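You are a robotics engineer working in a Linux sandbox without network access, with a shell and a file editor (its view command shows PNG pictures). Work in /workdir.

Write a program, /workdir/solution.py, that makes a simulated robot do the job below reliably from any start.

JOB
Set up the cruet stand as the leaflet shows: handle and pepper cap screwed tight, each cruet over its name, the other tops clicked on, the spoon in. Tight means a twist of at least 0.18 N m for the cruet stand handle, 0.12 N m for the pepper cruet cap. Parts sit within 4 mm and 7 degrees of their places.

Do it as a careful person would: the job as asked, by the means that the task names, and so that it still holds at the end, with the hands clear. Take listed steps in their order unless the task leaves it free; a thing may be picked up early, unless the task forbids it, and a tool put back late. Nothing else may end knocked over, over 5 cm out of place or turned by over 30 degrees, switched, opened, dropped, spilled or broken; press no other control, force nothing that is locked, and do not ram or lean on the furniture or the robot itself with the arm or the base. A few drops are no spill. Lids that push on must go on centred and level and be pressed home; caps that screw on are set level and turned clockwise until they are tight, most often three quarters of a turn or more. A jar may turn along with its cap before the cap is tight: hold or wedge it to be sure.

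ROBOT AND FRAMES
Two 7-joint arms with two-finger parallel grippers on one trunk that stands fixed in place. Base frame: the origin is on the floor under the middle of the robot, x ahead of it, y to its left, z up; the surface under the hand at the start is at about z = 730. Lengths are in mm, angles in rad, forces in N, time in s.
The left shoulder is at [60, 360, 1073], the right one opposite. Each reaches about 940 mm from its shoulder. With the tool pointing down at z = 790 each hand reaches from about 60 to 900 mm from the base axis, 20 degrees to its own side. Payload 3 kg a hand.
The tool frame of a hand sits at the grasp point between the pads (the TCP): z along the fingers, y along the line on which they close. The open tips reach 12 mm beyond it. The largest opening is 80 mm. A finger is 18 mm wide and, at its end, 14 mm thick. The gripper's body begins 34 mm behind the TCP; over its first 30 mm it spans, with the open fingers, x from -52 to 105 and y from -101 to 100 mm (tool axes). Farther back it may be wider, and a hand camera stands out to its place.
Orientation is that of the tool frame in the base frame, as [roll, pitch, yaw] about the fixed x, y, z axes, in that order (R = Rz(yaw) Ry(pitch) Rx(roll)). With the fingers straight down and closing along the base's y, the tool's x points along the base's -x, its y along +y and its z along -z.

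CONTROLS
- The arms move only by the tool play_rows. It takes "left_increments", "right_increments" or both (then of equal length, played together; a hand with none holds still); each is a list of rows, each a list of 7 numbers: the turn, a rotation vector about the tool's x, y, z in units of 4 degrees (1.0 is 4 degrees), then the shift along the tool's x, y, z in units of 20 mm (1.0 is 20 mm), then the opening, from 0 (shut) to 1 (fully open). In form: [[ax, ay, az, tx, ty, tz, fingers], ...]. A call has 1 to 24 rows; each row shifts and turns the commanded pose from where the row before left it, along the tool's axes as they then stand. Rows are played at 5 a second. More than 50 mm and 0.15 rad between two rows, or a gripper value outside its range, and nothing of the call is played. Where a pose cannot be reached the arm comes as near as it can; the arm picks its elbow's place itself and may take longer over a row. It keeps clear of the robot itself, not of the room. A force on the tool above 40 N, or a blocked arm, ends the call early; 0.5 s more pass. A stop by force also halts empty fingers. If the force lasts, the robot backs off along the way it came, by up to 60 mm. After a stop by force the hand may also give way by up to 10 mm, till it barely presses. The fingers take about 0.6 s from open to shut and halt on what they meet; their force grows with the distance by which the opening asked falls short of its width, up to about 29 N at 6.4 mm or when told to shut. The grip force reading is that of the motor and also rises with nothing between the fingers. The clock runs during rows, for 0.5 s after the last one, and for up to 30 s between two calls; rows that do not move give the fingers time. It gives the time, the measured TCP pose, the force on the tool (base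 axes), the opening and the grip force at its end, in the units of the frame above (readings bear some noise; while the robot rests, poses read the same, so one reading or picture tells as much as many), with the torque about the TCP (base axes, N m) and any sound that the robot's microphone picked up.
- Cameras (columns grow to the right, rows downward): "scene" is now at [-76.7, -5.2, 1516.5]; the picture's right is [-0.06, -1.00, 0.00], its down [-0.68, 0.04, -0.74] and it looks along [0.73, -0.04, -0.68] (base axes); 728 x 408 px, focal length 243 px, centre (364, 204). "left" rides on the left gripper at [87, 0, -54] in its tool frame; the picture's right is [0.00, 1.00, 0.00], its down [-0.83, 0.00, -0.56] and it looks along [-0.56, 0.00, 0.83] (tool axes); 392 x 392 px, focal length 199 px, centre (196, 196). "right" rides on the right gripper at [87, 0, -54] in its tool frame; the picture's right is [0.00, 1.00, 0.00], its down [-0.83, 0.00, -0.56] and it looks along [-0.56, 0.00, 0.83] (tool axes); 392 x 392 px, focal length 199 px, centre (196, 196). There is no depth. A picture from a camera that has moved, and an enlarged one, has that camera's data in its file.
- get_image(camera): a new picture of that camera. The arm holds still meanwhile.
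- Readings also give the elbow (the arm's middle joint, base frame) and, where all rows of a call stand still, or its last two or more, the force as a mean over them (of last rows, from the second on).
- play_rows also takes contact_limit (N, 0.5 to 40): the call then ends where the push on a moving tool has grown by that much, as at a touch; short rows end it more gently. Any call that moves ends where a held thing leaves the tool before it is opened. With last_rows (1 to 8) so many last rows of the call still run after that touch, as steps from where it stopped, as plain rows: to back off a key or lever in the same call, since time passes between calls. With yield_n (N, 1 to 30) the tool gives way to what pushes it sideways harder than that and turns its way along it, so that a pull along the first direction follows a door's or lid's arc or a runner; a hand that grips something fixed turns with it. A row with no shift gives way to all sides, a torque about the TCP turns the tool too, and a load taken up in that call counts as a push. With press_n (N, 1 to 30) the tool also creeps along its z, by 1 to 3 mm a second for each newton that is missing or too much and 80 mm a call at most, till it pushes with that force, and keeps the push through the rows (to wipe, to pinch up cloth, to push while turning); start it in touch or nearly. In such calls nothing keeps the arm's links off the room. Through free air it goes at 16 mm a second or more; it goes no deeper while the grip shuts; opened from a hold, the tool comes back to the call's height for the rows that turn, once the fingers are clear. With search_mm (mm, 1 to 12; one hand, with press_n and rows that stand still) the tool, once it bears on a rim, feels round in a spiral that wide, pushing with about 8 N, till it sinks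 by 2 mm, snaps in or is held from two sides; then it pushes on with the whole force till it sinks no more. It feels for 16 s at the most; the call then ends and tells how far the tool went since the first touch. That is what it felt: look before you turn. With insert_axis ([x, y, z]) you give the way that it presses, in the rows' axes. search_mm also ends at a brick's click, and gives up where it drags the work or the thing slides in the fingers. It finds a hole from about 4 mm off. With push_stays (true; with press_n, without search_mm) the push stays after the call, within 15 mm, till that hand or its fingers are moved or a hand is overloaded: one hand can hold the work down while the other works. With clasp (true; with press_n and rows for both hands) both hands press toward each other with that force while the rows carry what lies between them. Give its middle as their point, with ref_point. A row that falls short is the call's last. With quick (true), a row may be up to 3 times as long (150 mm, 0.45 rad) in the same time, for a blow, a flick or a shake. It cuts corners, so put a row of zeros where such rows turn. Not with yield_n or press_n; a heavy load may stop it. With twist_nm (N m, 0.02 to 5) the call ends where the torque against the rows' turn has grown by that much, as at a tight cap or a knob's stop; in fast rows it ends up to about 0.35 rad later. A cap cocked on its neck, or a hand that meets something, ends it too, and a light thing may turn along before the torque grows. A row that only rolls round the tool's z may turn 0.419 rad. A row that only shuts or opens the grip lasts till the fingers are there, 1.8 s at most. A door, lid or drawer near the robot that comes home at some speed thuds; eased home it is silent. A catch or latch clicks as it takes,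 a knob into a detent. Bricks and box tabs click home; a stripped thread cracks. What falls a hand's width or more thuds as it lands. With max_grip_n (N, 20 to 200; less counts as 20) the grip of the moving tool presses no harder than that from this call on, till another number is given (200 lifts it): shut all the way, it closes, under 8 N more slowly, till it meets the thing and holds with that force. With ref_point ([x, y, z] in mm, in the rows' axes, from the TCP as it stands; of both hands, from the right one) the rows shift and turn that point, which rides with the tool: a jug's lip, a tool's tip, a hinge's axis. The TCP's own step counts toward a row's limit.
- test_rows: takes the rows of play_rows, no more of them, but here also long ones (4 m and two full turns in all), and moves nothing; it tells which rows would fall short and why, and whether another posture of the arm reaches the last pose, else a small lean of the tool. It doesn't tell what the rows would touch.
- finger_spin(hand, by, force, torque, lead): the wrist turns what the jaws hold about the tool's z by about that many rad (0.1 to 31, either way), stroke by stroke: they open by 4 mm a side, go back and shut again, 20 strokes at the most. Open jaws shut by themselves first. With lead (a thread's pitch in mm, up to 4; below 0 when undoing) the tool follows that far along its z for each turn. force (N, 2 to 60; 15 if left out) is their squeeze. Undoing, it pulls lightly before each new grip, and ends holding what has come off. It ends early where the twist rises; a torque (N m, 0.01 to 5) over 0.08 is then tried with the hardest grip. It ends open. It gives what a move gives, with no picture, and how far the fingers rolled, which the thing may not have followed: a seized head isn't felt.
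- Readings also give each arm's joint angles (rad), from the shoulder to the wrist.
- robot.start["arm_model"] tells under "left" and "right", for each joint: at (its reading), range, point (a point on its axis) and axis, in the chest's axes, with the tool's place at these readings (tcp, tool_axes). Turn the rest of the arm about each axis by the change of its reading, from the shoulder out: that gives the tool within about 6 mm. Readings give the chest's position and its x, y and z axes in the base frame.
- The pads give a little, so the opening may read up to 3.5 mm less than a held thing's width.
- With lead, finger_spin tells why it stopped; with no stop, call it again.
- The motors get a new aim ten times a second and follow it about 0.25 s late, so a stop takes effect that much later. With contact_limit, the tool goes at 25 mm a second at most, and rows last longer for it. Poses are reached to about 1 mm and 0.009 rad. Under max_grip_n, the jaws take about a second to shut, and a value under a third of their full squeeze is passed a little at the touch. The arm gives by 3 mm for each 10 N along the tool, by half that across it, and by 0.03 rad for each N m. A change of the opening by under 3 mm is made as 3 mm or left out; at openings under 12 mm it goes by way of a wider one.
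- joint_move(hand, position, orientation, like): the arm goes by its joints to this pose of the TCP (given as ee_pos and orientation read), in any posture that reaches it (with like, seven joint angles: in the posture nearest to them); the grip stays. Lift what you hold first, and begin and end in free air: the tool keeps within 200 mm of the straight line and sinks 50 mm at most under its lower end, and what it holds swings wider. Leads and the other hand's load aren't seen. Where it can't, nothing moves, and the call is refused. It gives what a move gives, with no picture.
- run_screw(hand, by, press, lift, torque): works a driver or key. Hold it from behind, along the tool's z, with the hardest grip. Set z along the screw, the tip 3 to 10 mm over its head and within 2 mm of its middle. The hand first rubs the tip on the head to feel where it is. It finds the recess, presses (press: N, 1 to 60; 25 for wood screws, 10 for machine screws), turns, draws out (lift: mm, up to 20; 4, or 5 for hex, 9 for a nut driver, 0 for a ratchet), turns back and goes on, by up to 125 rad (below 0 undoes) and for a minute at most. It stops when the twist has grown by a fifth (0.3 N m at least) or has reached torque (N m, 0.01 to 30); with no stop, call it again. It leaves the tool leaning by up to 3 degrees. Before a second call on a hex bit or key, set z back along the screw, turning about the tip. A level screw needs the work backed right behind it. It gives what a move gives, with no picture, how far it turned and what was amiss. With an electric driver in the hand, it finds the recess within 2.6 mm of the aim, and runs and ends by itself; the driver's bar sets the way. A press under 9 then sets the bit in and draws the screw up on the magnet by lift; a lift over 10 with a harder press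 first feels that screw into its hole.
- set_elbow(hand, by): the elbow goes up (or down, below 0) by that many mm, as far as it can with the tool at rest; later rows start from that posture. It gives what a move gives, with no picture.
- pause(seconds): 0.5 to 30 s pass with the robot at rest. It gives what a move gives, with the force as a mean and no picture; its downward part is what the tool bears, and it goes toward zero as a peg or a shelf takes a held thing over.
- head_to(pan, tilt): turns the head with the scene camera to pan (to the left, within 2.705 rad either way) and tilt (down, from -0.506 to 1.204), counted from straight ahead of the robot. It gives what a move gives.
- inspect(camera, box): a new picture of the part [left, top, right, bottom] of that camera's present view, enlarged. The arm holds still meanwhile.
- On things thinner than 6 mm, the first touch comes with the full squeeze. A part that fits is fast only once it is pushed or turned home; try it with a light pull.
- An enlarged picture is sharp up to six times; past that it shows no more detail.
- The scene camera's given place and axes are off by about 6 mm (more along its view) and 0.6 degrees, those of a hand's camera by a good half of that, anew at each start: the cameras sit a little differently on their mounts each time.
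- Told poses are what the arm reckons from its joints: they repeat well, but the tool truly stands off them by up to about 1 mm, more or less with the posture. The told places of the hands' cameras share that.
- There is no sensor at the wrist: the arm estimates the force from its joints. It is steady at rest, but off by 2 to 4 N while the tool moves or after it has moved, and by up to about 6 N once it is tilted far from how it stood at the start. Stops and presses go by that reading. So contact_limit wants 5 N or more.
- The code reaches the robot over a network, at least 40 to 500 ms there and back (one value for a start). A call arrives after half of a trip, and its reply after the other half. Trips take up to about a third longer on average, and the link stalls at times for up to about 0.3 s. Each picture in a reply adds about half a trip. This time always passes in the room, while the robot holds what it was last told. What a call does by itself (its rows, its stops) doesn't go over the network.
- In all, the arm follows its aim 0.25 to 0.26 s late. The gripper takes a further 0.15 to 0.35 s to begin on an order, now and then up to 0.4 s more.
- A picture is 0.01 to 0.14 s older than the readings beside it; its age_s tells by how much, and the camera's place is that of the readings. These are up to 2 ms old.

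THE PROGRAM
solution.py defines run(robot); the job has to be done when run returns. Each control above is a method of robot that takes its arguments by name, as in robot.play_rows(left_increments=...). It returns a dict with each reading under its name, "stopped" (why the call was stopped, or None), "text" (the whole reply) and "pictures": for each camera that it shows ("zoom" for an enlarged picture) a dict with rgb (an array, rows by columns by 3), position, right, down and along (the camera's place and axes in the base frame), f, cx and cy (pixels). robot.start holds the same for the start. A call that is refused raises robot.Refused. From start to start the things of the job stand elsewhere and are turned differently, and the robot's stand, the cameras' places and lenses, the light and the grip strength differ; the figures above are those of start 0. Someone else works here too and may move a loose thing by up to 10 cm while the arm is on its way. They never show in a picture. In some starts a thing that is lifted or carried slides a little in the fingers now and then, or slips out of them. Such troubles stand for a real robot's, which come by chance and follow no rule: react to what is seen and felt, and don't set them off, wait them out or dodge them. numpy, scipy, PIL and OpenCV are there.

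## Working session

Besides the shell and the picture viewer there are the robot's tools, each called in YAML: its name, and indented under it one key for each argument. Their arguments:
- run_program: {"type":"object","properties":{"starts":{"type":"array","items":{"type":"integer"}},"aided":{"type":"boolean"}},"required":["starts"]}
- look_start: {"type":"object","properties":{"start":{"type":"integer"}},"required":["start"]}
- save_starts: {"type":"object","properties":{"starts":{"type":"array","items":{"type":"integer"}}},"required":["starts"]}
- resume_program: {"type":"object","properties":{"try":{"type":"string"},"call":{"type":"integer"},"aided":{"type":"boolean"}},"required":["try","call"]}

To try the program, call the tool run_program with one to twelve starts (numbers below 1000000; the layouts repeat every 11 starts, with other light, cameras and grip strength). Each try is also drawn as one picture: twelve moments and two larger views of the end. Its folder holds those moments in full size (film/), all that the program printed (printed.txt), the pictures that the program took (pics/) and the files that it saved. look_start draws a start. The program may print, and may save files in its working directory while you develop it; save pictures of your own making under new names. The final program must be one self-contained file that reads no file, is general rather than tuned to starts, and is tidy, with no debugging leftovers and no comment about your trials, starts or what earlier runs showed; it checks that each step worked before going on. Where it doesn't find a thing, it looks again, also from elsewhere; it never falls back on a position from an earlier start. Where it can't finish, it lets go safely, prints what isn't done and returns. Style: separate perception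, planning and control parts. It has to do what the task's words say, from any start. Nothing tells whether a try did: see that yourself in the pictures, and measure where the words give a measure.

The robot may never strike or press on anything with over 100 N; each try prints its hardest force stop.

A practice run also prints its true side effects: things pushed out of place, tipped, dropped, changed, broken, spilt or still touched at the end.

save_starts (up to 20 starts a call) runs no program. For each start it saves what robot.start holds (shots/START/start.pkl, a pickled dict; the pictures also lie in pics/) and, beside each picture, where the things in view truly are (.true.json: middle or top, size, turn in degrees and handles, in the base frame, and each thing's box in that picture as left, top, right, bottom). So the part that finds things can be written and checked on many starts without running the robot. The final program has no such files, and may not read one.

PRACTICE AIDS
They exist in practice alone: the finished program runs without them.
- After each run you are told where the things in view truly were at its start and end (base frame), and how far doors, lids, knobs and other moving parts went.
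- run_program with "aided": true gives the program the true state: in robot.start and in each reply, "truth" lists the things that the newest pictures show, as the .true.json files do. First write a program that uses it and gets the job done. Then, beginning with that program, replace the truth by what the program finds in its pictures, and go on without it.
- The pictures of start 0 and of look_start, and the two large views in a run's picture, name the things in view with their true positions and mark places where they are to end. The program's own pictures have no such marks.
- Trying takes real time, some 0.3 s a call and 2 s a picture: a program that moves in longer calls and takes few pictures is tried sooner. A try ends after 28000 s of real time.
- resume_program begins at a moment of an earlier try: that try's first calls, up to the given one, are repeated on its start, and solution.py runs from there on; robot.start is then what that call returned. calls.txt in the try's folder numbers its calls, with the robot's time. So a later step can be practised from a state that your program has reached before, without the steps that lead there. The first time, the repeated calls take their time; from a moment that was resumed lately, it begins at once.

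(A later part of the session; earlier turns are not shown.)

```bash
cd /workdir && cat src/e_control.py src/g_job.py
```

```text
# =============================================================================
# Control
# =============================================================================

class Mishap(Exception):
    """A step did not go as planned."""


class Refusal(Mishap):
    """The robot would not carry out a call."""


class Link:
    """The robot's calls, its latest readings and what it has heard."""

    def __init__(self, robot):
        self.robot, self.readings, self.sounds = robot, dict(robot.start), ""

    def __call__(self, name, **arguments):
        try:
            reply = getattr(self.robot, name)(**arguments)
        except self.robot.Refused as refusal:
            raise Refusal(f"{name} was refused: {refusal}") from refusal
        self.readings.update(reply)
        self.sounds += str(reply.get("heard", ""))
        return reply


class Arm:
    """One arm with its gripper and its camera.  Moves start from the measured pose."""

    def __init__(self, link, hand):
        self.link, self.hand, self.opening = link, hand, 80.0
        self.camera = Camera(link.readings["pictures"][hand], self.tool)

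    def reading(self, name):
        return np.array(self.link.readings[f"{self.hand}_{name}"])

    @property
    def tool(self):
        return pose_of(Rotation.from_euler("xyz", self.reading("orientation")).as_matrix(),
                       self.reading("ee_pos"))

    @property
    def joints(self):
        return self.reading("joint angles")

    @property
    def width(self):
        return float(self.reading("gripper_width"))

    @property
    def empty(self):
        return self.width < 1.5

    @property
    def wrist_room(self):
        """How far a downward tool can still turn clockwise."""
        return wrap(heading(-self.tool[:3, 0]) - STROKE_ENDS[self.hand] - 120) + 120

    def rows(self, poses):
        rows = []
        for a, b in zip([self.tool, *poses], poses):
            move, spin = step_between(a, b)
            rows.append([*(np.degrees(spin) / 4).tolist(), *(move @ a[:3, :3] / 20).tolist(),
                         self.opening / 80])
        return rows

    def play(self, rows, **options):
        """Plays rows till one of the calls is stopped, and gives the last reply."""
        for i in range(0, len(rows), 24):
            reply = self.link("play_rows", **{f"{self.hand}_increments": rows[i:i + 24]}, **options)
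            if "left the tool" in (reply["stopped"] or ""):
                raise Mishap(f"the {self.hand} hand lost what it held")
            if reply["stopped"]:
                break
        return reply

    def stay(self, count, **options):
        return self.play(self.rows([self.tool] * count), **options)

    def can_follow(self, way):
        rows = self.rows(subdivide([self.tool, *way], 400, 90))
        reply = self.link("test_rows", **{f"{self.hand}_increments": rows})
        return f"{self.hand} hand would fall short" not in reply

    def try_way(self, way, step=25, angle=7, **options):
        """Goes along a chain of poses by steps of that size, as far as it gets."""
        return self.play(self.rows(subdivide([self.tool, *way], step, angle)), **options)

    def follow(self, way, step=25, angle=7, **options):
        reply = self.try_way(way, step, angle, **options)
        move, spin = step_between(self.tool, way[-1])
        if np.linalg.norm(move) > 10 or np.linalg.norm(spin) > 0.1:
            raise Mishap(f"the {self.hand} hand fell short: {reply['stopped'] or 'out of reach'}")

    def feel(self, pose):
        """Creeps toward a pose till the tool bears on something, and tells whether it does."""
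        return bool(self.try_way([pose], 2, contact_limit=6)["stopped"])

    def swing(self, pose, joints=None):
        """Goes to a pose by the joints, and tells whether the robot found a way."""
        with catch_warnings(action="ignore"):   # at gimbal lock, any of the equal angles will do
            angles = Rotation.from_matrix(pose[:3, :3]).as_euler("xyz")
        posture = {} if joints is None else {"like": joints.tolist()}
        try:
            reply = self.link("joint_move", hand=self.hand, position=pose[:3, 3].tolist(),
                              orientation=angles.tolist(), **posture)
        except Refusal:
            return False
        if reply["stopped"]:
            raise Mishap(f"the {self.hand} arm was stopped: {reply['stopped']}")
        self.rest()
        return True

    def rest(self, seconds=0.5):
        self.link("pause", seconds=seconds)

    def open_to(self, opening):
        if opening != self.opening:
            self.opening = float(min(opening, 80))
            self.stay(3)

    def shut_on(self, width):
        self.open_to(0)
        self.rest()
        self.check_width(width)

    def check_width(self, width):
        if not -4.5 < self.width - width < 2.5:
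            raise Mishap(f"the {self.hand} grip is {self.width:.0f} mm wide instead of {width:.0f}")

    def downward(self):
        return (-self.tool[2, :3]).tolist()

    def press(self, force, count=8, **options):
        """Pushes straight down; the next move has to be a retreat."""
        return self.stay(count, press_n=force, insert_axis=self.downward(), **options)

    def click(self):
        """Presses a top home, harder and harder, and tells whether it was heard to snap."""
        for force in (14, 24, 30, 30):
            if "snap" not in self.link.sounds:
                self.press(force)
        self.press(1)
        return "snap" in self.link.sounds

    def twist(self, angle, step, **options):
        """Turns a downward tool clockwise round its own axis."""
        count = int(abs(angle) / step + 0.99) or 1
        return self.play([[0, 0, angle / count / 4, 0, 0, 0, self.opening / 80]] * count, **options)

    def stroke(self, width, angle):
        """Grips, turns under a light push and opens again; tells whether the twist rose."""
        opening = self.opening
        self.shut_on(width)
        self.press(10, 4)
        reply = self.twist(angle, 7.5, press_n=10, twist_nm=0.3)
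        self.open_to(opening)
        self.follow([raised(self.tool, 8)])
        return "torque" in (reply["stopped"] or "")

    def torque(self):
        self.rest(1)
        return self.reading("moment")[2]

    def spin(self, torque):
        """Screws on what the open fingers surround, and tells whether the twist rose."""
        reply = self.link("finger_spin", hand=self.hand, by=9.0, force=25, torque=torque, lead=4.0)
        self.opening = self.width
        return "twist" in (reply["stopped"] or "")

    def twist_home(self, width, torque, push=0):
        """Turns a seated thread on by small steps toward a torque, and gives the torque reached.

        That is what the reading falls by as the fingers open, which is free of the joints' friction.
        """
        opening, pushing = self.opening, dict(press_n=push, push_stays=True) if push else {}
        self.shut_on(width)
        self.twist(1, 0.25, **pushing)
        slack = self.torque()
        for _ in range(7):
            self.twist(2, 1, **pushing)
            held = self.torque()
            if held - slack > torque:
                break
        if push:
            self.press(1)
        self.open_to(opening)
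        return held - self.torque()

    def look(self, point, radius, load=None):
        """An enlarged picture of what lies within a radius of a point."""
        self.rest()
        local = carry(inverse(self.tool @ self.camera.mount @ self.camera.error), point)
        scale, size = self.camera.f / max(local[2], 20), self.camera.size
        half = np.clip(1.1 * scale * radius, size / 12, size / 2)
        middle = np.clip(size / 2 + scale * local[:2], half, size - half)
        reply = self.link("inspect", camera=self.hand, box=np.r_[middle - half, middle + half].tolist())
        return View(self.camera, reply["pictures"]["zoom"], self.tool, self.width, load)



# =============================================================================
# The job
# =============================================================================

HANDLE_TWIST, CAP_TWIST = 0.18, 0.12    # N m asked for
SURE, SPARE = 0.05, 0.10                # N m on top: what has to be read, and what is aimed at
HANDLE_TURN = 1095.0                    # about how far the handle's thread runs
BOW_WIDTH, CAP_WIDTH, CRUET_WIDTH = 7.6, 34.0, 38.0
ATTEMPTS, PATIENCE = 6, 20              # mishaps that may happen in one step, and in all


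class Job:
    """The steps in their order; one that fails its check is tried again."""

    def __init__(self, robot):
        self.handler = Handler(robot)
        self.scene, self.planner = self.handler.scene, self.handler.planner
        self.done, self.failures = set(), Counter()

    def steps(self):
        steps = {"find the things": self.look_round, "make room": self.make_room}
        for name in ORDER:
            steps[f"mount the {name}"] = partial(self.mount, name)
            if name == "handle":
                steps.update({"tighten the handle": self.tighten_handle,
                              "set the cap on": self.set_cap_on, "tighten the cap": self.tighten_cap})
            if name in TOPS:
                steps[f"click the {name} on"] = partial(self.click_on, name)
        return {**steps, "check the stand": self.review}

    def look_round(self):
        self.handler.get_bearings(self.failures["find the things"] % 3)
        self.handler.survey(SEARCH_ORDER)

    def make_room(self):
        """Brings forward what the stand would hem in later."""
        handler, scene = self.handler, self.scene
        for name in list(self.planner.hemmed_in(scene)):
            views = handler.study(name)
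            move = self.planner.clearing(name, scene, scene.centre("base"))
            if move:
                handler.pick_up(move, views)
                handler.put_down(move)

    def seat_of(self, name):
        scene, part = self.scene, self.scene.parts[name]
        return [seat_station(part, scene.poses[part.host], scene.centre("base"))]

    def set_on(self, name):
        """Takes a part to its seat, gets it in, lets go and checks that it stays."""
        handler = self.handler
        move = handler.bring(name, partial(self.seat_of, name))
        if not (handler.insert(move, 1.6, CLEAR_EVIDENCE) or handler.insert(move, 3.0, SOME_EVIDENCE)):
            raise Mishap(f"the {name} would not go on")
        arm = handler.arms[move.hand]
        if name in TOPS and arm.click():
            self.done.add(f"click the {name} on")
        if name == "handle":
            handler.draw_stand_nearer(arm)
        handler.let_go(arm)
        handler.check_seat(arm, name)

    def mount(self, name):
        self.set_on(name)
        self.scene.on_stand.append(name)

    def click_on(self, name):
        """For a top that did not snap while it was held."""
        move = self.planner.pressing(name, self.scene, *self.seat_of(name))
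        if not (move and self.handler.press_home(move)):
            raise Mishap(f"the {name} was not heard to snap")

    def over_bow(self, hand):
        """A hand's pose on the handle's bow, and how far its wrist can turn on from there."""
        room = (heading(self.scene.poses["handle"][:3, 0]) - STROKE_ENDS[hand] - 75) % 180 + 75
        point = carry(self.scene.seat("handle"), BOW_GRIP * UP)
        return placed(pointing(STROKE_ENDS[hand] + room, 0), point), room

    def tighten_handle(self):
        """Turns the bow from above, stroke by stroke, and by small steps once it may be seated."""
        handler, scene = self.handler, self.scene
        _, hand = self.planner.turner(carry(scene.seat("handle"), BOW_GRIP * UP))
        arm, (tool, room) = handler.arm(hand), self.over_bow(hand)
        arm.open_to(62)
        handler.travel(arm, raised(tool, 40), *(tool @ turn(UP, np.linspace(0, room, 4))))
        if not scene.track("base", [handler.look(arm, scene.centre("base"), 90)]):
            raise Mishap("the stand is no longer where it was")
        ahead, rose, torque = HANDLE_TURN, False, 0
        while torque < HANDLE_TWIST + SURE:
            if ahead < -HANDLE_TURN:
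                raise Mishap("the handle did not get tight")
            tool, room = self.over_bow(hand)
            arm.twist(arm.wrist_room - room, 20)
            arm.follow([tool], 8, contact_limit=8)
            if rose or -60 < ahead < 3:
                torque = arm.twist_home(BOW_WIDTH, HANDLE_TWIST + SPARE, 15)
                rose = torque > 0.08
            else:
                rose = arm.stroke(BOW_WIDTH, min(180, room, ahead if ahead > 0 else 180))
            ahead -= max(room - arm.wrist_room, 20 * rose)
            scene.poses["handle"] = placed(turn(UP, heading(arm.tool[:3, 0])), scene.seat("handle")[:3, 3])
        scene.poses["handle"] = raised(scene.poses["handle"], -3)
        arm.follow([raised(arm.tool, 40)], 15)

    def stand_free(self):
        """Gets the pepper cruet to stand where a hand can work on it from above; gives pictures."""
        handler, scene, name = self.handler, self.scene, "pepper cruet"
        for _ in range(3):
            views = handler.study(name)
            if self.planner.open_above(scene.poses[name], scene):
                return views
            handler.put_down(handler.bring(name, partial(self.planner.capping_spots, scene)))
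        raise Mishap("the pepper cruet does not stand free")

    def set_cap_on(self):
        self.stand_free()
        self.set_on("pepper cap")
        self.scene.parts["pepper cruet"] = LOOSELY_CAPPED
        del self.scene.poses["pepper cap"]

    def lift_by_cap(self):
        """Gives the cap its first turn with the right hand, and holds the cruet up by it."""
        handler, scene, name = self.handler, self.scene, "pepper cruet"
        arm, views = handler.arms["right"], self.stand_free()
        tool = handler.reach_for(Move(name, "right", CAP_WIDTH, from_above(scene.poses[name])), views)
        arm.stroke(CAP_WIDTH, CAP_STROKE)
        tool = placed(arm.tool, tool[:3, 3] - UP)
        arm.follow([tool], 4)
        handler.lift(arm, name, CAP_WIDTH, tool)
        meeting = self.planner.meeting(scene.held.grip, scene.obstacles())
        if meeting is None:
            raise Mishap("the hands have no room to meet")
        handler.travel(arm, meeting)
        handler.check_load(arm)

    def screw_cap(self):
        """Screws the cap home while the left hand holds the cruet; the right one takes it back."""
        arm, scene = self.handler.arms["right"], self.scene
        try:
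            for _ in range(4):
                arm.open_to(CAP_WIDTH + 2 * PLAY)
                arm.spin(CAP_TWIST + SPARE)
                scene.parts["pepper cruet"] = CAPPED
                if arm.twist_home(CAP_WIDTH, CAP_TWIST + SPARE) > CAP_TWIST + SURE:
                    return self.done.add("tighten the cap")
            raise Mishap("the cap did not get tight")
        finally:
            arm.open_to(0)
            arm.rest()
            scene.hold("pepper cruet", "right", CAP_WIDTH, inverse(arm.tool) @ scene.poses["pepper cruet"])

    def tighten_cap(self):
        """Tightens the cap between both hands, since the light cruet would turn along with it."""
        handler, scene, name = self.handler, self.scene, "pepper cruet"
        left, right = handler.arms["left"], handler.arms["right"]
        self.lift_by_cap()
        grip = side_grip(scene.poses[name])
        away = raised(drawn_back(grip, 200), 50)
        left.open_to(70)
        handler.swing(left, away, grip)
        handler.parked.discard("left")
        try:
            left.follow([drawn_back(grip, 70)])
            left.follow([grip], 5, contact_limit=8)
            left.open_to(0)
            left.rest()
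            if left.empty and not right.empty:
                scene.uncap()
                self.done.remove("set the cap on")
            left.check_width(CRUET_WIDTH)
            self.screw_cap()
        finally:
            left.open_to(70)
            left.try_way([drawn_back(left.tool, 70), away])
            handler.park("left")
        handler.check_load(right)
        handler.put_down(self.planner.transfer(name, scene, self.seat_of(name), at_once=False)
                         or self.planner.clearing(name, scene, scene.centre("base")))

    def review(self):
        self.handler.find_stand()
        if len(self.scene.on_stand) <= len(ORDER):
            raise Mishap("a part has left its place")

    def open_goals(self):
        """The steps that are not done yet, or have come undone."""
        for name in set(ORDER) - set(self.scene.on_stand):
            self.done -= {f"mount the {name}", f"tighten the {name}"}
        return [goal for goal in self.steps() if goal not in self.done]

    def run(self):
        troubled = False
        while goals := self.open_goals():
            if self.failures[goals[0]] >= ATTEMPTS or self.failures.total() >= PATIENCE:
                print("Not done:", "; ".join(goals))
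                break
            try:
                if troubled:
                    self.handler.recover()
                else:
                    self.steps()[goals[0]]()
                    self.done.add(goals[0])
                troubled = False
            except Mishap as mishap:
                print(f"While trying to {goals[0]}: {mishap}.")
                troubled = True
                self.failures[goals[0]] += 1
        self.handler.retire()


def run(robot):
    Job(robot).run()
```

```bash
cd /workdir && cat src/f_handling.py; cat dev/ed.py
```

```text
# =============================================================================
# Handling: looking for things, taking them and putting them in place
# =============================================================================

SEARCH_ORDER = ("frame", "mustard lid", "oil stopper", "vinegar stopper", "oil cruet",
                "vinegar cruet", "handle", "spoon", "mustard cruet", "pepper cap", "pepper cruet")
FIRST_LIFT = 30.0
OVERRUN = 20.0      # how much deeper than expected a hand feels for the touch


class Handler:
    """Joins perception, planning and control into checked actions; a failed check is a Mishap."""

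    def __init__(self, robot):
        link = Link(robot)
        self.arms = {hand: Arm(link, hand) for hand in HANDS}
        self.planner, self.scene = Planner(robot.start), Scene()
        self.parked, self.close_ups = set(), []

    # ---- getting about

    def arm(self, hand):
        """The arm of a hand, once the other one is out of its way."""
        self.park(*(other for other in HANDS if other != hand))
        self.parked.discard(hand)
        return self.arms[hand]

    def park(self, *hands):
        for hand in [hand for hand in hands if hand not in self.parked]:
            self.swing(self.arms[hand], placed(pointing(0, 20, 180), (500, HANDS[hand] * 450, 1150)))
            self.parked.add(hand)

    def ways(self, arm, start, end):
        return self.planner.crossings(arm.hand, start, end, arm.width, self.scene.obstacles(),
                                      self.scene.load(arm.hand))

    def swing(self, arm, pose, then=None):
        """Rises and goes by the joints to a high pose, in a posture that suits the next one."""
        kinematics, high = self.planner.arms[arm.hand], self.planner.staging(arm.hand, arm.tool)
        above = raised(arm.tool, high[2, 3] - arm.tool[2, 3])
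        arm.try_way(next(self.ways(arm, arm.tool, high), [above, high]))
        if arm.tool[2, 3] < high[2, 3] - 60:
            arm.swing(high, kinematics.best(high, arm.joints)[0][0])
        near = arm.joints if then is None else kinematics.best(then)[0][0]
        joints = kinematics.best(pose, near)[0][0]
        if not arm.swing(pose, joints):
            for stop, posture in self.planner.stops(arm.hand, arm.joints, joints, self.scene):
                arm.swing(stop, posture)
            if not (arm.swing(pose, joints) or arm.swing(pose)):
                self.planner.shunned.append((arm.hand, pose if then is None else then))
                raise Mishap(f"the {arm.hand} arm found no way by its joints")

    def travel(self, arm, goal, *then):
        """Takes a hand over everything to a pose, in a posture that can go on to further poses."""
        kinematics, high = self.planner.arms[arm.hand], self.planner.staging(arm.hand, goal)
        lowest = min((goal, *then), key=lambda pose: pose[2, 3])
        onward = [*then, goal, *next(self.ways(arm, goal, high), [])]
        for afresh in (False, True):
            if afresh:
                self.swing(arm, high, lowest)
            elif not kinematics.keeps_posture(arm.joints, arm.tool, goal):
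                continue
            way = next((way for way in islice(self.ways(arm, arm.tool, goal), 2)
                        if arm.can_follow(way + onward * (not afresh) + list(then) * afresh)), None)
            if way:
                arm.follow(way)
                if afresh or kinematics.room(arm.joints) > 0.12:
                    return
        self.planner.shunned.append((arm.hand, lowest))
        raise Mishap(f"the {arm.hand} arm found no way")

    # ---- looking

    def look(self, arm, point, radius):
        return arm.look(point, radius, self.scene.load(arm.hand))

    def get_bearings(self, attempt):
        """Finds base, board and leaflet from high up, and calibrates both cameras on the base."""
        scene, views = self.scene, []
        for hand, side in HANDS.items():
            arm, place = self.arms[hand], (640 - 50 * attempt, side * (300 - 30 * attempt), 1150)
            self.swing(arm, placed(pointing(0, 20, 180), place))
            views.append(self.look(arm, np.array([place[0], 0, TABLE_HEIGHT]), 1000))
            arm.follow([placed(pointing(0, 55, 180), place)])
            views.append(self.look(arm, np.array([place[0], 0, TABLE_HEIGHT]), 1000))
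        self.parked.clear()
        scene.poses.clear()
        base = find_large("base", views[::2], [], ((450, -350), (1000, 350)),
                          TABLE_HEIGHT + BOARD_THICKNESS)
        for view in views[::2]:
            alone = fit(Body(BASE, base.pose), [view], [], LEVEL, (12,) + FAR) if base.support else base
            if alone.support < STAND_SUPPORT:
                raise Mishap("the base was not found")
            balance(view.camera, view, alone.pose)
        for name, centre, reach in (("board", 0 * X, 160), ("leaflet", 240 * X, 160)):
            found = find_large(name, views, [], square(base.pose[:3, 3] + centre, reach), TABLE_HEIGHT)
            if found.support < LEAST_SUPPORT:
                raise Mishap(f"the {name} was not found")
            scene.poses[name] = found.pose @ turn(UP, 180 * (found.pose[0, 0] < 0))
        scene.poses["base"] = base.pose
        floor = np.mean([self.calibrate(hand) for hand in HANDS])
        for name, level in (("base", 0), ("board", BOARD_THICKNESS), ("leaflet", BOARD_THICKNESS)):
            scene.poses[name][2, 3] = floor - level
            if level:
                scene.poses[name] = fit(scene.body(name), views, [], LEVEL, (10,) + FAR).pose

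    def calibrate(self, hand):
        """Calibrates a hand's camera, and gives the height of the board's top."""
        scene, arm = self.scene, self.arm(hand)
        for _ in range(3):
            middle, views = scene.poses["base"][:3, 3] + PLATE * UP, []
            poses = calibration_poses(arm.camera, HANDS[hand], middle)
            for pose in compress(poses, self.planner.workable(hand, poses, 80, scene.obstacles())):
                self.travel(arm, pose)
                views.append(self.look(arm, middle, 85))
            if len(views) > 4:
                base = fit(scene.body("base"), views[:1], [], LEVEL, (12,) + FAR).pose
                balance(arm.camera, views[0], base)
                base, agreed = calibrate(arm.camera, views, base)
                if agreed:
                    scene.poses["base"] = base
                    return base[2, 3]
            arm.camera.error, arm.camera.gain = np.eye(4), np.ones(3, np.float32)
            self.find_stand(hand)
        raise Mishap(f"the {hand} camera could not be calibrated")

    def survey(self, names, margin=0):
        """Pictures the whole board and its surroundings, and searches there for parts."""
        scene, views = self.scene, []
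        middle = scene.poses["board"][:3, 3] + BOARD_THICKNESS * UP
        for hand, side in HANDS.items():
            arm, attitude = self.arm(hand), pointing(0, 25, 180)
            for x, y in ((-20 - margin, 330), (-70 + margin / 2, 70)):
                eye = middle + (x, side * y, 470)
                self.travel(arm, placed(attitude, eye - (attitude @ arm.camera.mount)[:3, 3]))
                views += [self.look(arm, middle + (x, side * y, 0), 160 + margin)
                          for x, y in product((-110, 150), (110, 380))]
        scene.refit_board(views)
        if not scene.track("base", views):
            scene.find_stand(views)
        region = middle[:2] - (230, 480) - margin, middle[:2] + (260, 480) + margin
        for name in names:
            scene.poses.pop(name, None)
        for name in names:
            scene.find(name, views, region)

    def overview(self, point, radius, hand=None):
        """Two pictures of a place from above."""
        scene = self.scene
        hands = sorted(HANDS, key=lambda one: 120 * (one in self.parked) - HANDS[one] * point[1])
        for hand in [scene.held.hand] if scene.held else [hand] if hand else hands:
            arm = self.arms[hand]
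            for poses in overview_poses(arm.camera, point):
                if self.planner.workable(hand, poses, 80, scene.obstacles()).all():
                    views = []
                    for pose in sorted(poses, key=lambda one: np.linalg.norm(one - arm.tool)):
                        self.travel(self.arm(hand), pose)
                        views.append(self.look(arm, point, radius))
                    return views
        raise Mishap("no hand can look there")

    def find_stand(self, hand=None):
        views = self.overview(self.scene.centre("base"), 200, hand)
        if not self.scene.find_stand(views):
            raise Mishap("the stand was not found")
        self.scene.notice_strays(views)

    def study(self, name):
        """Finds a loose part anew, and its neighbours if they have moved; gives the pictures."""
        scene = self.scene
        for margin in (0, 0, 40, 80):
            if name not in scene.poses:
                self.survey([name], margin)
            if name in scene.poses:
                centre = scene.centre(name)
                views = self.overview(centre, 150)
                if not scene.find(name, self.close_ups + views, square(centre, 140), leaning=True):
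                    del scene.poses[name]
                elif np.linalg.norm(scene.centre(name) - centre) < 40:
                    for other in scene.loose():
                        if other != name and not scene.still_there(other, views):
                            scene.find(other, views, square(scene.centre(other), 130))
                    return views
        raise Mishap(f"the {name} was not found")

    # ---- taking and leaving

    def reach_for(self, move, views):
        """Brings the open fingers round a part, with two more looks at it on the way.

        If those speak against going on, they are kept for the next search.
        """
        scene, arm, name = self.scene, self.arm(move.hand), move.name
        part, planned, ready = scene.parts[name], scene.poses[name], drawn_back(move.source, RUN_UP)
        arm.open_to(move.width + 2 * PLAY)
        self.travel(arm, raised(ready, 85), ready, move.source, raised(move.source, 90))
        self.close_ups = []
        for pose in (raised(ready, 85), ready):
            arm.follow([pose])
            self.close_ups.append(self.look(arm, scene.centre(name), part.shape.radius + 20))
            if not scene.refit(name, views + self.close_ups):
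                raise Mishap(f"the {name} is no longer where it was")
        tool = carried_along(part, move.source, planned, scene.poses[name])
        if (hand_gaps(tool[None], arm.opening, scene.obstacles(name))[0] < 1
                or scene.looks_otherwise(name, views + self.close_ups)):
            raise Mishap(f"the {name} lies otherwise than it seemed")
        self.close_ups = []
        arm.follow([drawn_back(tool, RUN_UP - 10), drawn_back(tool, 8)], 5, contact_limit=8)
        arm.follow([tool], 4, contact_limit=8)
        return tool

    def lift(self, arm, name, width, tool):
        """Shuts the fingers on a part and lifts it a little; sets it back if it slips."""
        scene = self.scene
        arm.shut_on(width)
        scene.hold(name, arm.hand, width, inverse(tool) @ scene.poses[name])
        try:
            arm.follow([raised(tool, FIRST_LIFT)], 8)
            self.check_load(arm)
        except Mishap:
            if not arm.empty:
                arm.feel(tool)
            arm.open_to(max(width, arm.width) + 2 * PLAY)
            scene.drop(tool)
            raise

    def pick_up(self, move, views):
        self.lift(self.arms[move.hand], move.name, move.width, self.reach_for(move, views))

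    def check_load(self, arm):
        """Makes sure that the part is still in the hand, and finds how it sits there."""
        held = self.scene.held
        arm.check_width(held.width)
        shape = self.scene.parts[held.name].shape
        self.scene.refit_held(self.look(arm, carry(arm.tool @ held.grip, shape.centre), shape.radius + 25))

    def let_go(self, arm):
        """Opens the fingers and draws the hand back along them."""
        held, tool = self.scene.held, arm.tool
        self.scene.poses[held.name], self.scene.held = tool @ held.grip, None
        arm.open_to(held.width + 2 * PLAY)
        arm.follow([drawn_back(tool, RUN_UP)], 10)

    def put_down(self, move):
        if not move:
            raise Mishap(f"no spot was found for the {self.scene.held.name}")
        arm, tool = self.arms[move.hand], move.target
        self.travel(arm, raised(tool, 40), tool, drawn_back(tool, RUN_UP))
        self.check_load(arm)
        tool = carried_along(self.scene.parts[move.name], tool, tool @ self.scene.held.grip,
                             move.station.pose)
        arm.try_way([raised(tool, 12)], 5, contact_limit=8)
        arm.feel(raised(tool, -DROPS[1] - OVERRUN))
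        if arm.tool[2, 3] > tool[2, 3] + 3:
            arm.feel(raised(tool, -DROPS[1] - OVERRUN))
        self.let_go(arm)

    def aim(self, arm, views, tool, evidence):
        """Looks at the stand and the held part, and gives the tool's pose for the part's seat."""
        scene, name = self.scene, self.scene.held.name
        host = scene.parts[name].host
        arm.check_width(scene.held.width)
        views.append(self.look(arm, scene.seat(name)[:3, 3], 75 if host in scene.on_stand else 55))
        scene.refit_held(views[-1], evidence)
        if not scene.track_host(host, views):
            raise Mishap(f"the {host} is no longer where it was")
        return carried_along(scene.parts[name], tool, tool @ scene.held.grip, scene.seat(name))

    def sink(self, arm, tool):
        """Lowers the held part by feel toward the tool's pose, and tells whether it went in."""
        name = self.scene.held.name
        depth = self.scene.parts[name].depth
        for _ in range(3):
            if not arm.feel(raised(tool, -OVERRUN)):
                raise Mishap(f"there is nothing under the {name}")
            short = arm.tool[2, 3] - tool[2, 3]
            if short < max(depth / 3, 7.5):
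                return True
            if short > depth - 6:
                break
        return False

    def insert(self, move, radius, evidence):
        """Aims the held part at its seat and tries it there, then at a radius round it."""
        arm, tool, lift, views = self.arms[move.hand], move.target, move.station.lift, []
        entry, hover, above = (shift(offset) for offset in lift[1:4])
        self.travel(arm, above @ tool, hover @ tool, entry @ tool, tool, drawn_back(tool, RUN_UP))
        for offset in (hover, entry):
            tool = self.aim(arm, views, tool, evidence)
            arm.follow([offset @ tool], 10)
        tool = self.aim(arm, views, tool, evidence)
        arm.link.sounds = ""
        for aside in [0 * X, *turn(UP, range(0, 360, 60))[:, :3, 0] * radius]:
            arm.follow([entry @ shift(aside) @ tool], 3)
            if self.sink(arm, shift(aside) @ tool):
                return True
            arm.follow([entry @ shift(aside) @ tool], 5)
        return False

    def draw_stand_nearer(self, arm):
        """Slides the stand by the held handle, if no hand could turn that where it stands."""
        slide = self.planner.slide_nearer(self.scene)
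        if slide is not None:
            arm.follow([slide @ arm.tool], 4)
            self.scene.move_stand(slide @ self.scene.poses["base"])

    def press_home(self, move):
        """Pushes on a seated top with the shut fingers, and tells whether it was heard to snap."""
        scene, arm, tool = self.scene, self.arm(move.hand), move.target
        entry, hover, above = (shift(offset) for offset in move.station.lift[1:4])
        arm.open_to(0)
        self.travel(arm, above @ tool, hover @ tool, entry @ tool, tool)
        views = [self.look(arm, scene.centre(move.name), 75)]
        arm.follow([hover @ tool], 10)
        views.append(self.look(arm, scene.centre(move.name), 75))
        if not scene.track_host(move.name, views):
            raise Mishap("the stand is no longer where it was")
        tool = shift((scene.poses[move.name] - move.station.pose)[:3, 3]) @ tool
        arm.follow([entry @ tool], 5, contact_limit=8)
        arm.link.sounds = ""
        snapped = arm.feel(raised(tool, -8)) and arm.click()
        arm.follow([entry @ tool, hover @ tool, above @ tool], 8)
        return snapped

    def check_seat(self, arm, name):
        """Looks at a part that has just been left on its seat, and again from above if in doubt."""
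        scene, host = self.scene, self.scene.parts[name].host
        views = [self.look(arm, scene.centre(name), 70)]
        arm.follow([raised(arm.tool, 85)])
        views.append(self.look(arm, scene.centre(name), 70))
        if not (scene.track_host(host, views) and scene.is_seated(name, views, 3)):
            views = self.overview(scene.centre(name), 120)
            if not (scene.track_host(host, views) and scene.is_seated(name, views, 6)):
                raise Mishap(f"the {name} does not sit in its place")

    def bring(self, name, stations):
        """Takes a part, by way of other spots if need be, and gives the move to one of the stations."""
        for _ in range(8):
            views = self.study(name)
            wanted = stations()
            move = wanted and self.planner.next_move(name, self.scene, wanted)
            if not move:
                raise Mishap(f"no way was found to handle the {name}")
            self.pick_up(move, views)
            if apart(PARTS[move.name].shape, move.target @ self.scene.held.grip, move.station.pose) > 2.5:
                move = self.planner.transfer(move.name, self.scene, [move.station]) or move
            if any(move.station is station for station in wanted):
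                return move
            self.put_down(move)
        raise Mishap(f"the {name} did not get there")

    def recover(self):
        """After a mishap: frees the hands, finds the stand again and lays down what is held."""
        scene = self.scene
        if "board" not in scene.poses or "base" not in scene.poses:
            return
        for hand in [hand for hand in HANDS if hand not in self.parked]:
            arm = self.arms[hand]
            arm.rest()
            if scene.load(hand) and arm.empty:
                scene.drop(arm.tool)
            if scene.load(hand):
                scene.held = scene.held._replace(width=arm.width + 1)
            else:
                arm.open_to(max(arm.opening, arm.width + 2 * PLAY * (not arm.opening)))
            arm.try_way(self.planner.escape(hand, arm.tool, arm.width, scene.obstacles(),
                                            scene.load(hand), scene.centre("base")), 5, contact_limit=10)
        self.find_stand()
        self.lay_aside()

    def lay_aside(self):
        scene = self.scene
        if scene.held:
            self.check_load(self.arms[scene.held.hand])
            self.put_down(self.planner.clearing(scene.held.name, scene, scene.centre("base")))

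    def lower_anywhere(self, arm):
        """Lowers the held part, just as it hangs, onto the nearest free part of the board."""
        scene, part = self.scene, self.scene.parts[self.scene.held.name]
        centre = carry(arm.tool @ scene.held.grip, part.shape.centre)
        spots = self.planner.spots(part, scene.poses["board"], scene.obstacles(),
                                   lambda places: -np.linalg.norm(places - centre, axis=1) / 3)
        for spot in islice(spots, 1):
            tool = shift(carry(spot.pose, part.shape.centre) - centre) @ arm.tool
            arm.try_way(next(self.ways(arm, arm.tool, raised(tool, 60)), [arm.tool]), contact_limit=10)
        arm.feel(placed(arm.tool, arm.tool[:3, 3] * (1, 1, 0) + TABLE_HEIGHT * UP))
        self.let_go(arm)

    def retire(self):
        """Sets down whatever is still held, and takes both hands out of the way."""
        with suppress(Mishap):
            self.lay_aside()
        for hand, arm in self.arms.items():
            with suppress(Mishap):
                if self.scene.load(hand):
                    self.lower_anywhere(arm)
            with suppress(Mishap):
                self.park(hand)
def sub(f,a,b,n=1):
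    import glob
    p=f if '/' in f else glob.glob('/workdir/src/%s_*.py'%f)[0]
    s=open(p).read(); assert s.count(a)>=1,(f,a); open(p,'w').write(s.replace(a,b,n))
def between(f,a,b,new):
    import glob
    p=f if '/' in f else glob.glob('/workdir/src/%s_*.py'%f)[0]
    s=open(p).read(); i=s.index(a); j=s.index(b,i) if b else len(s); open(p,'w').write(s[:i]+new+s[j:])
```

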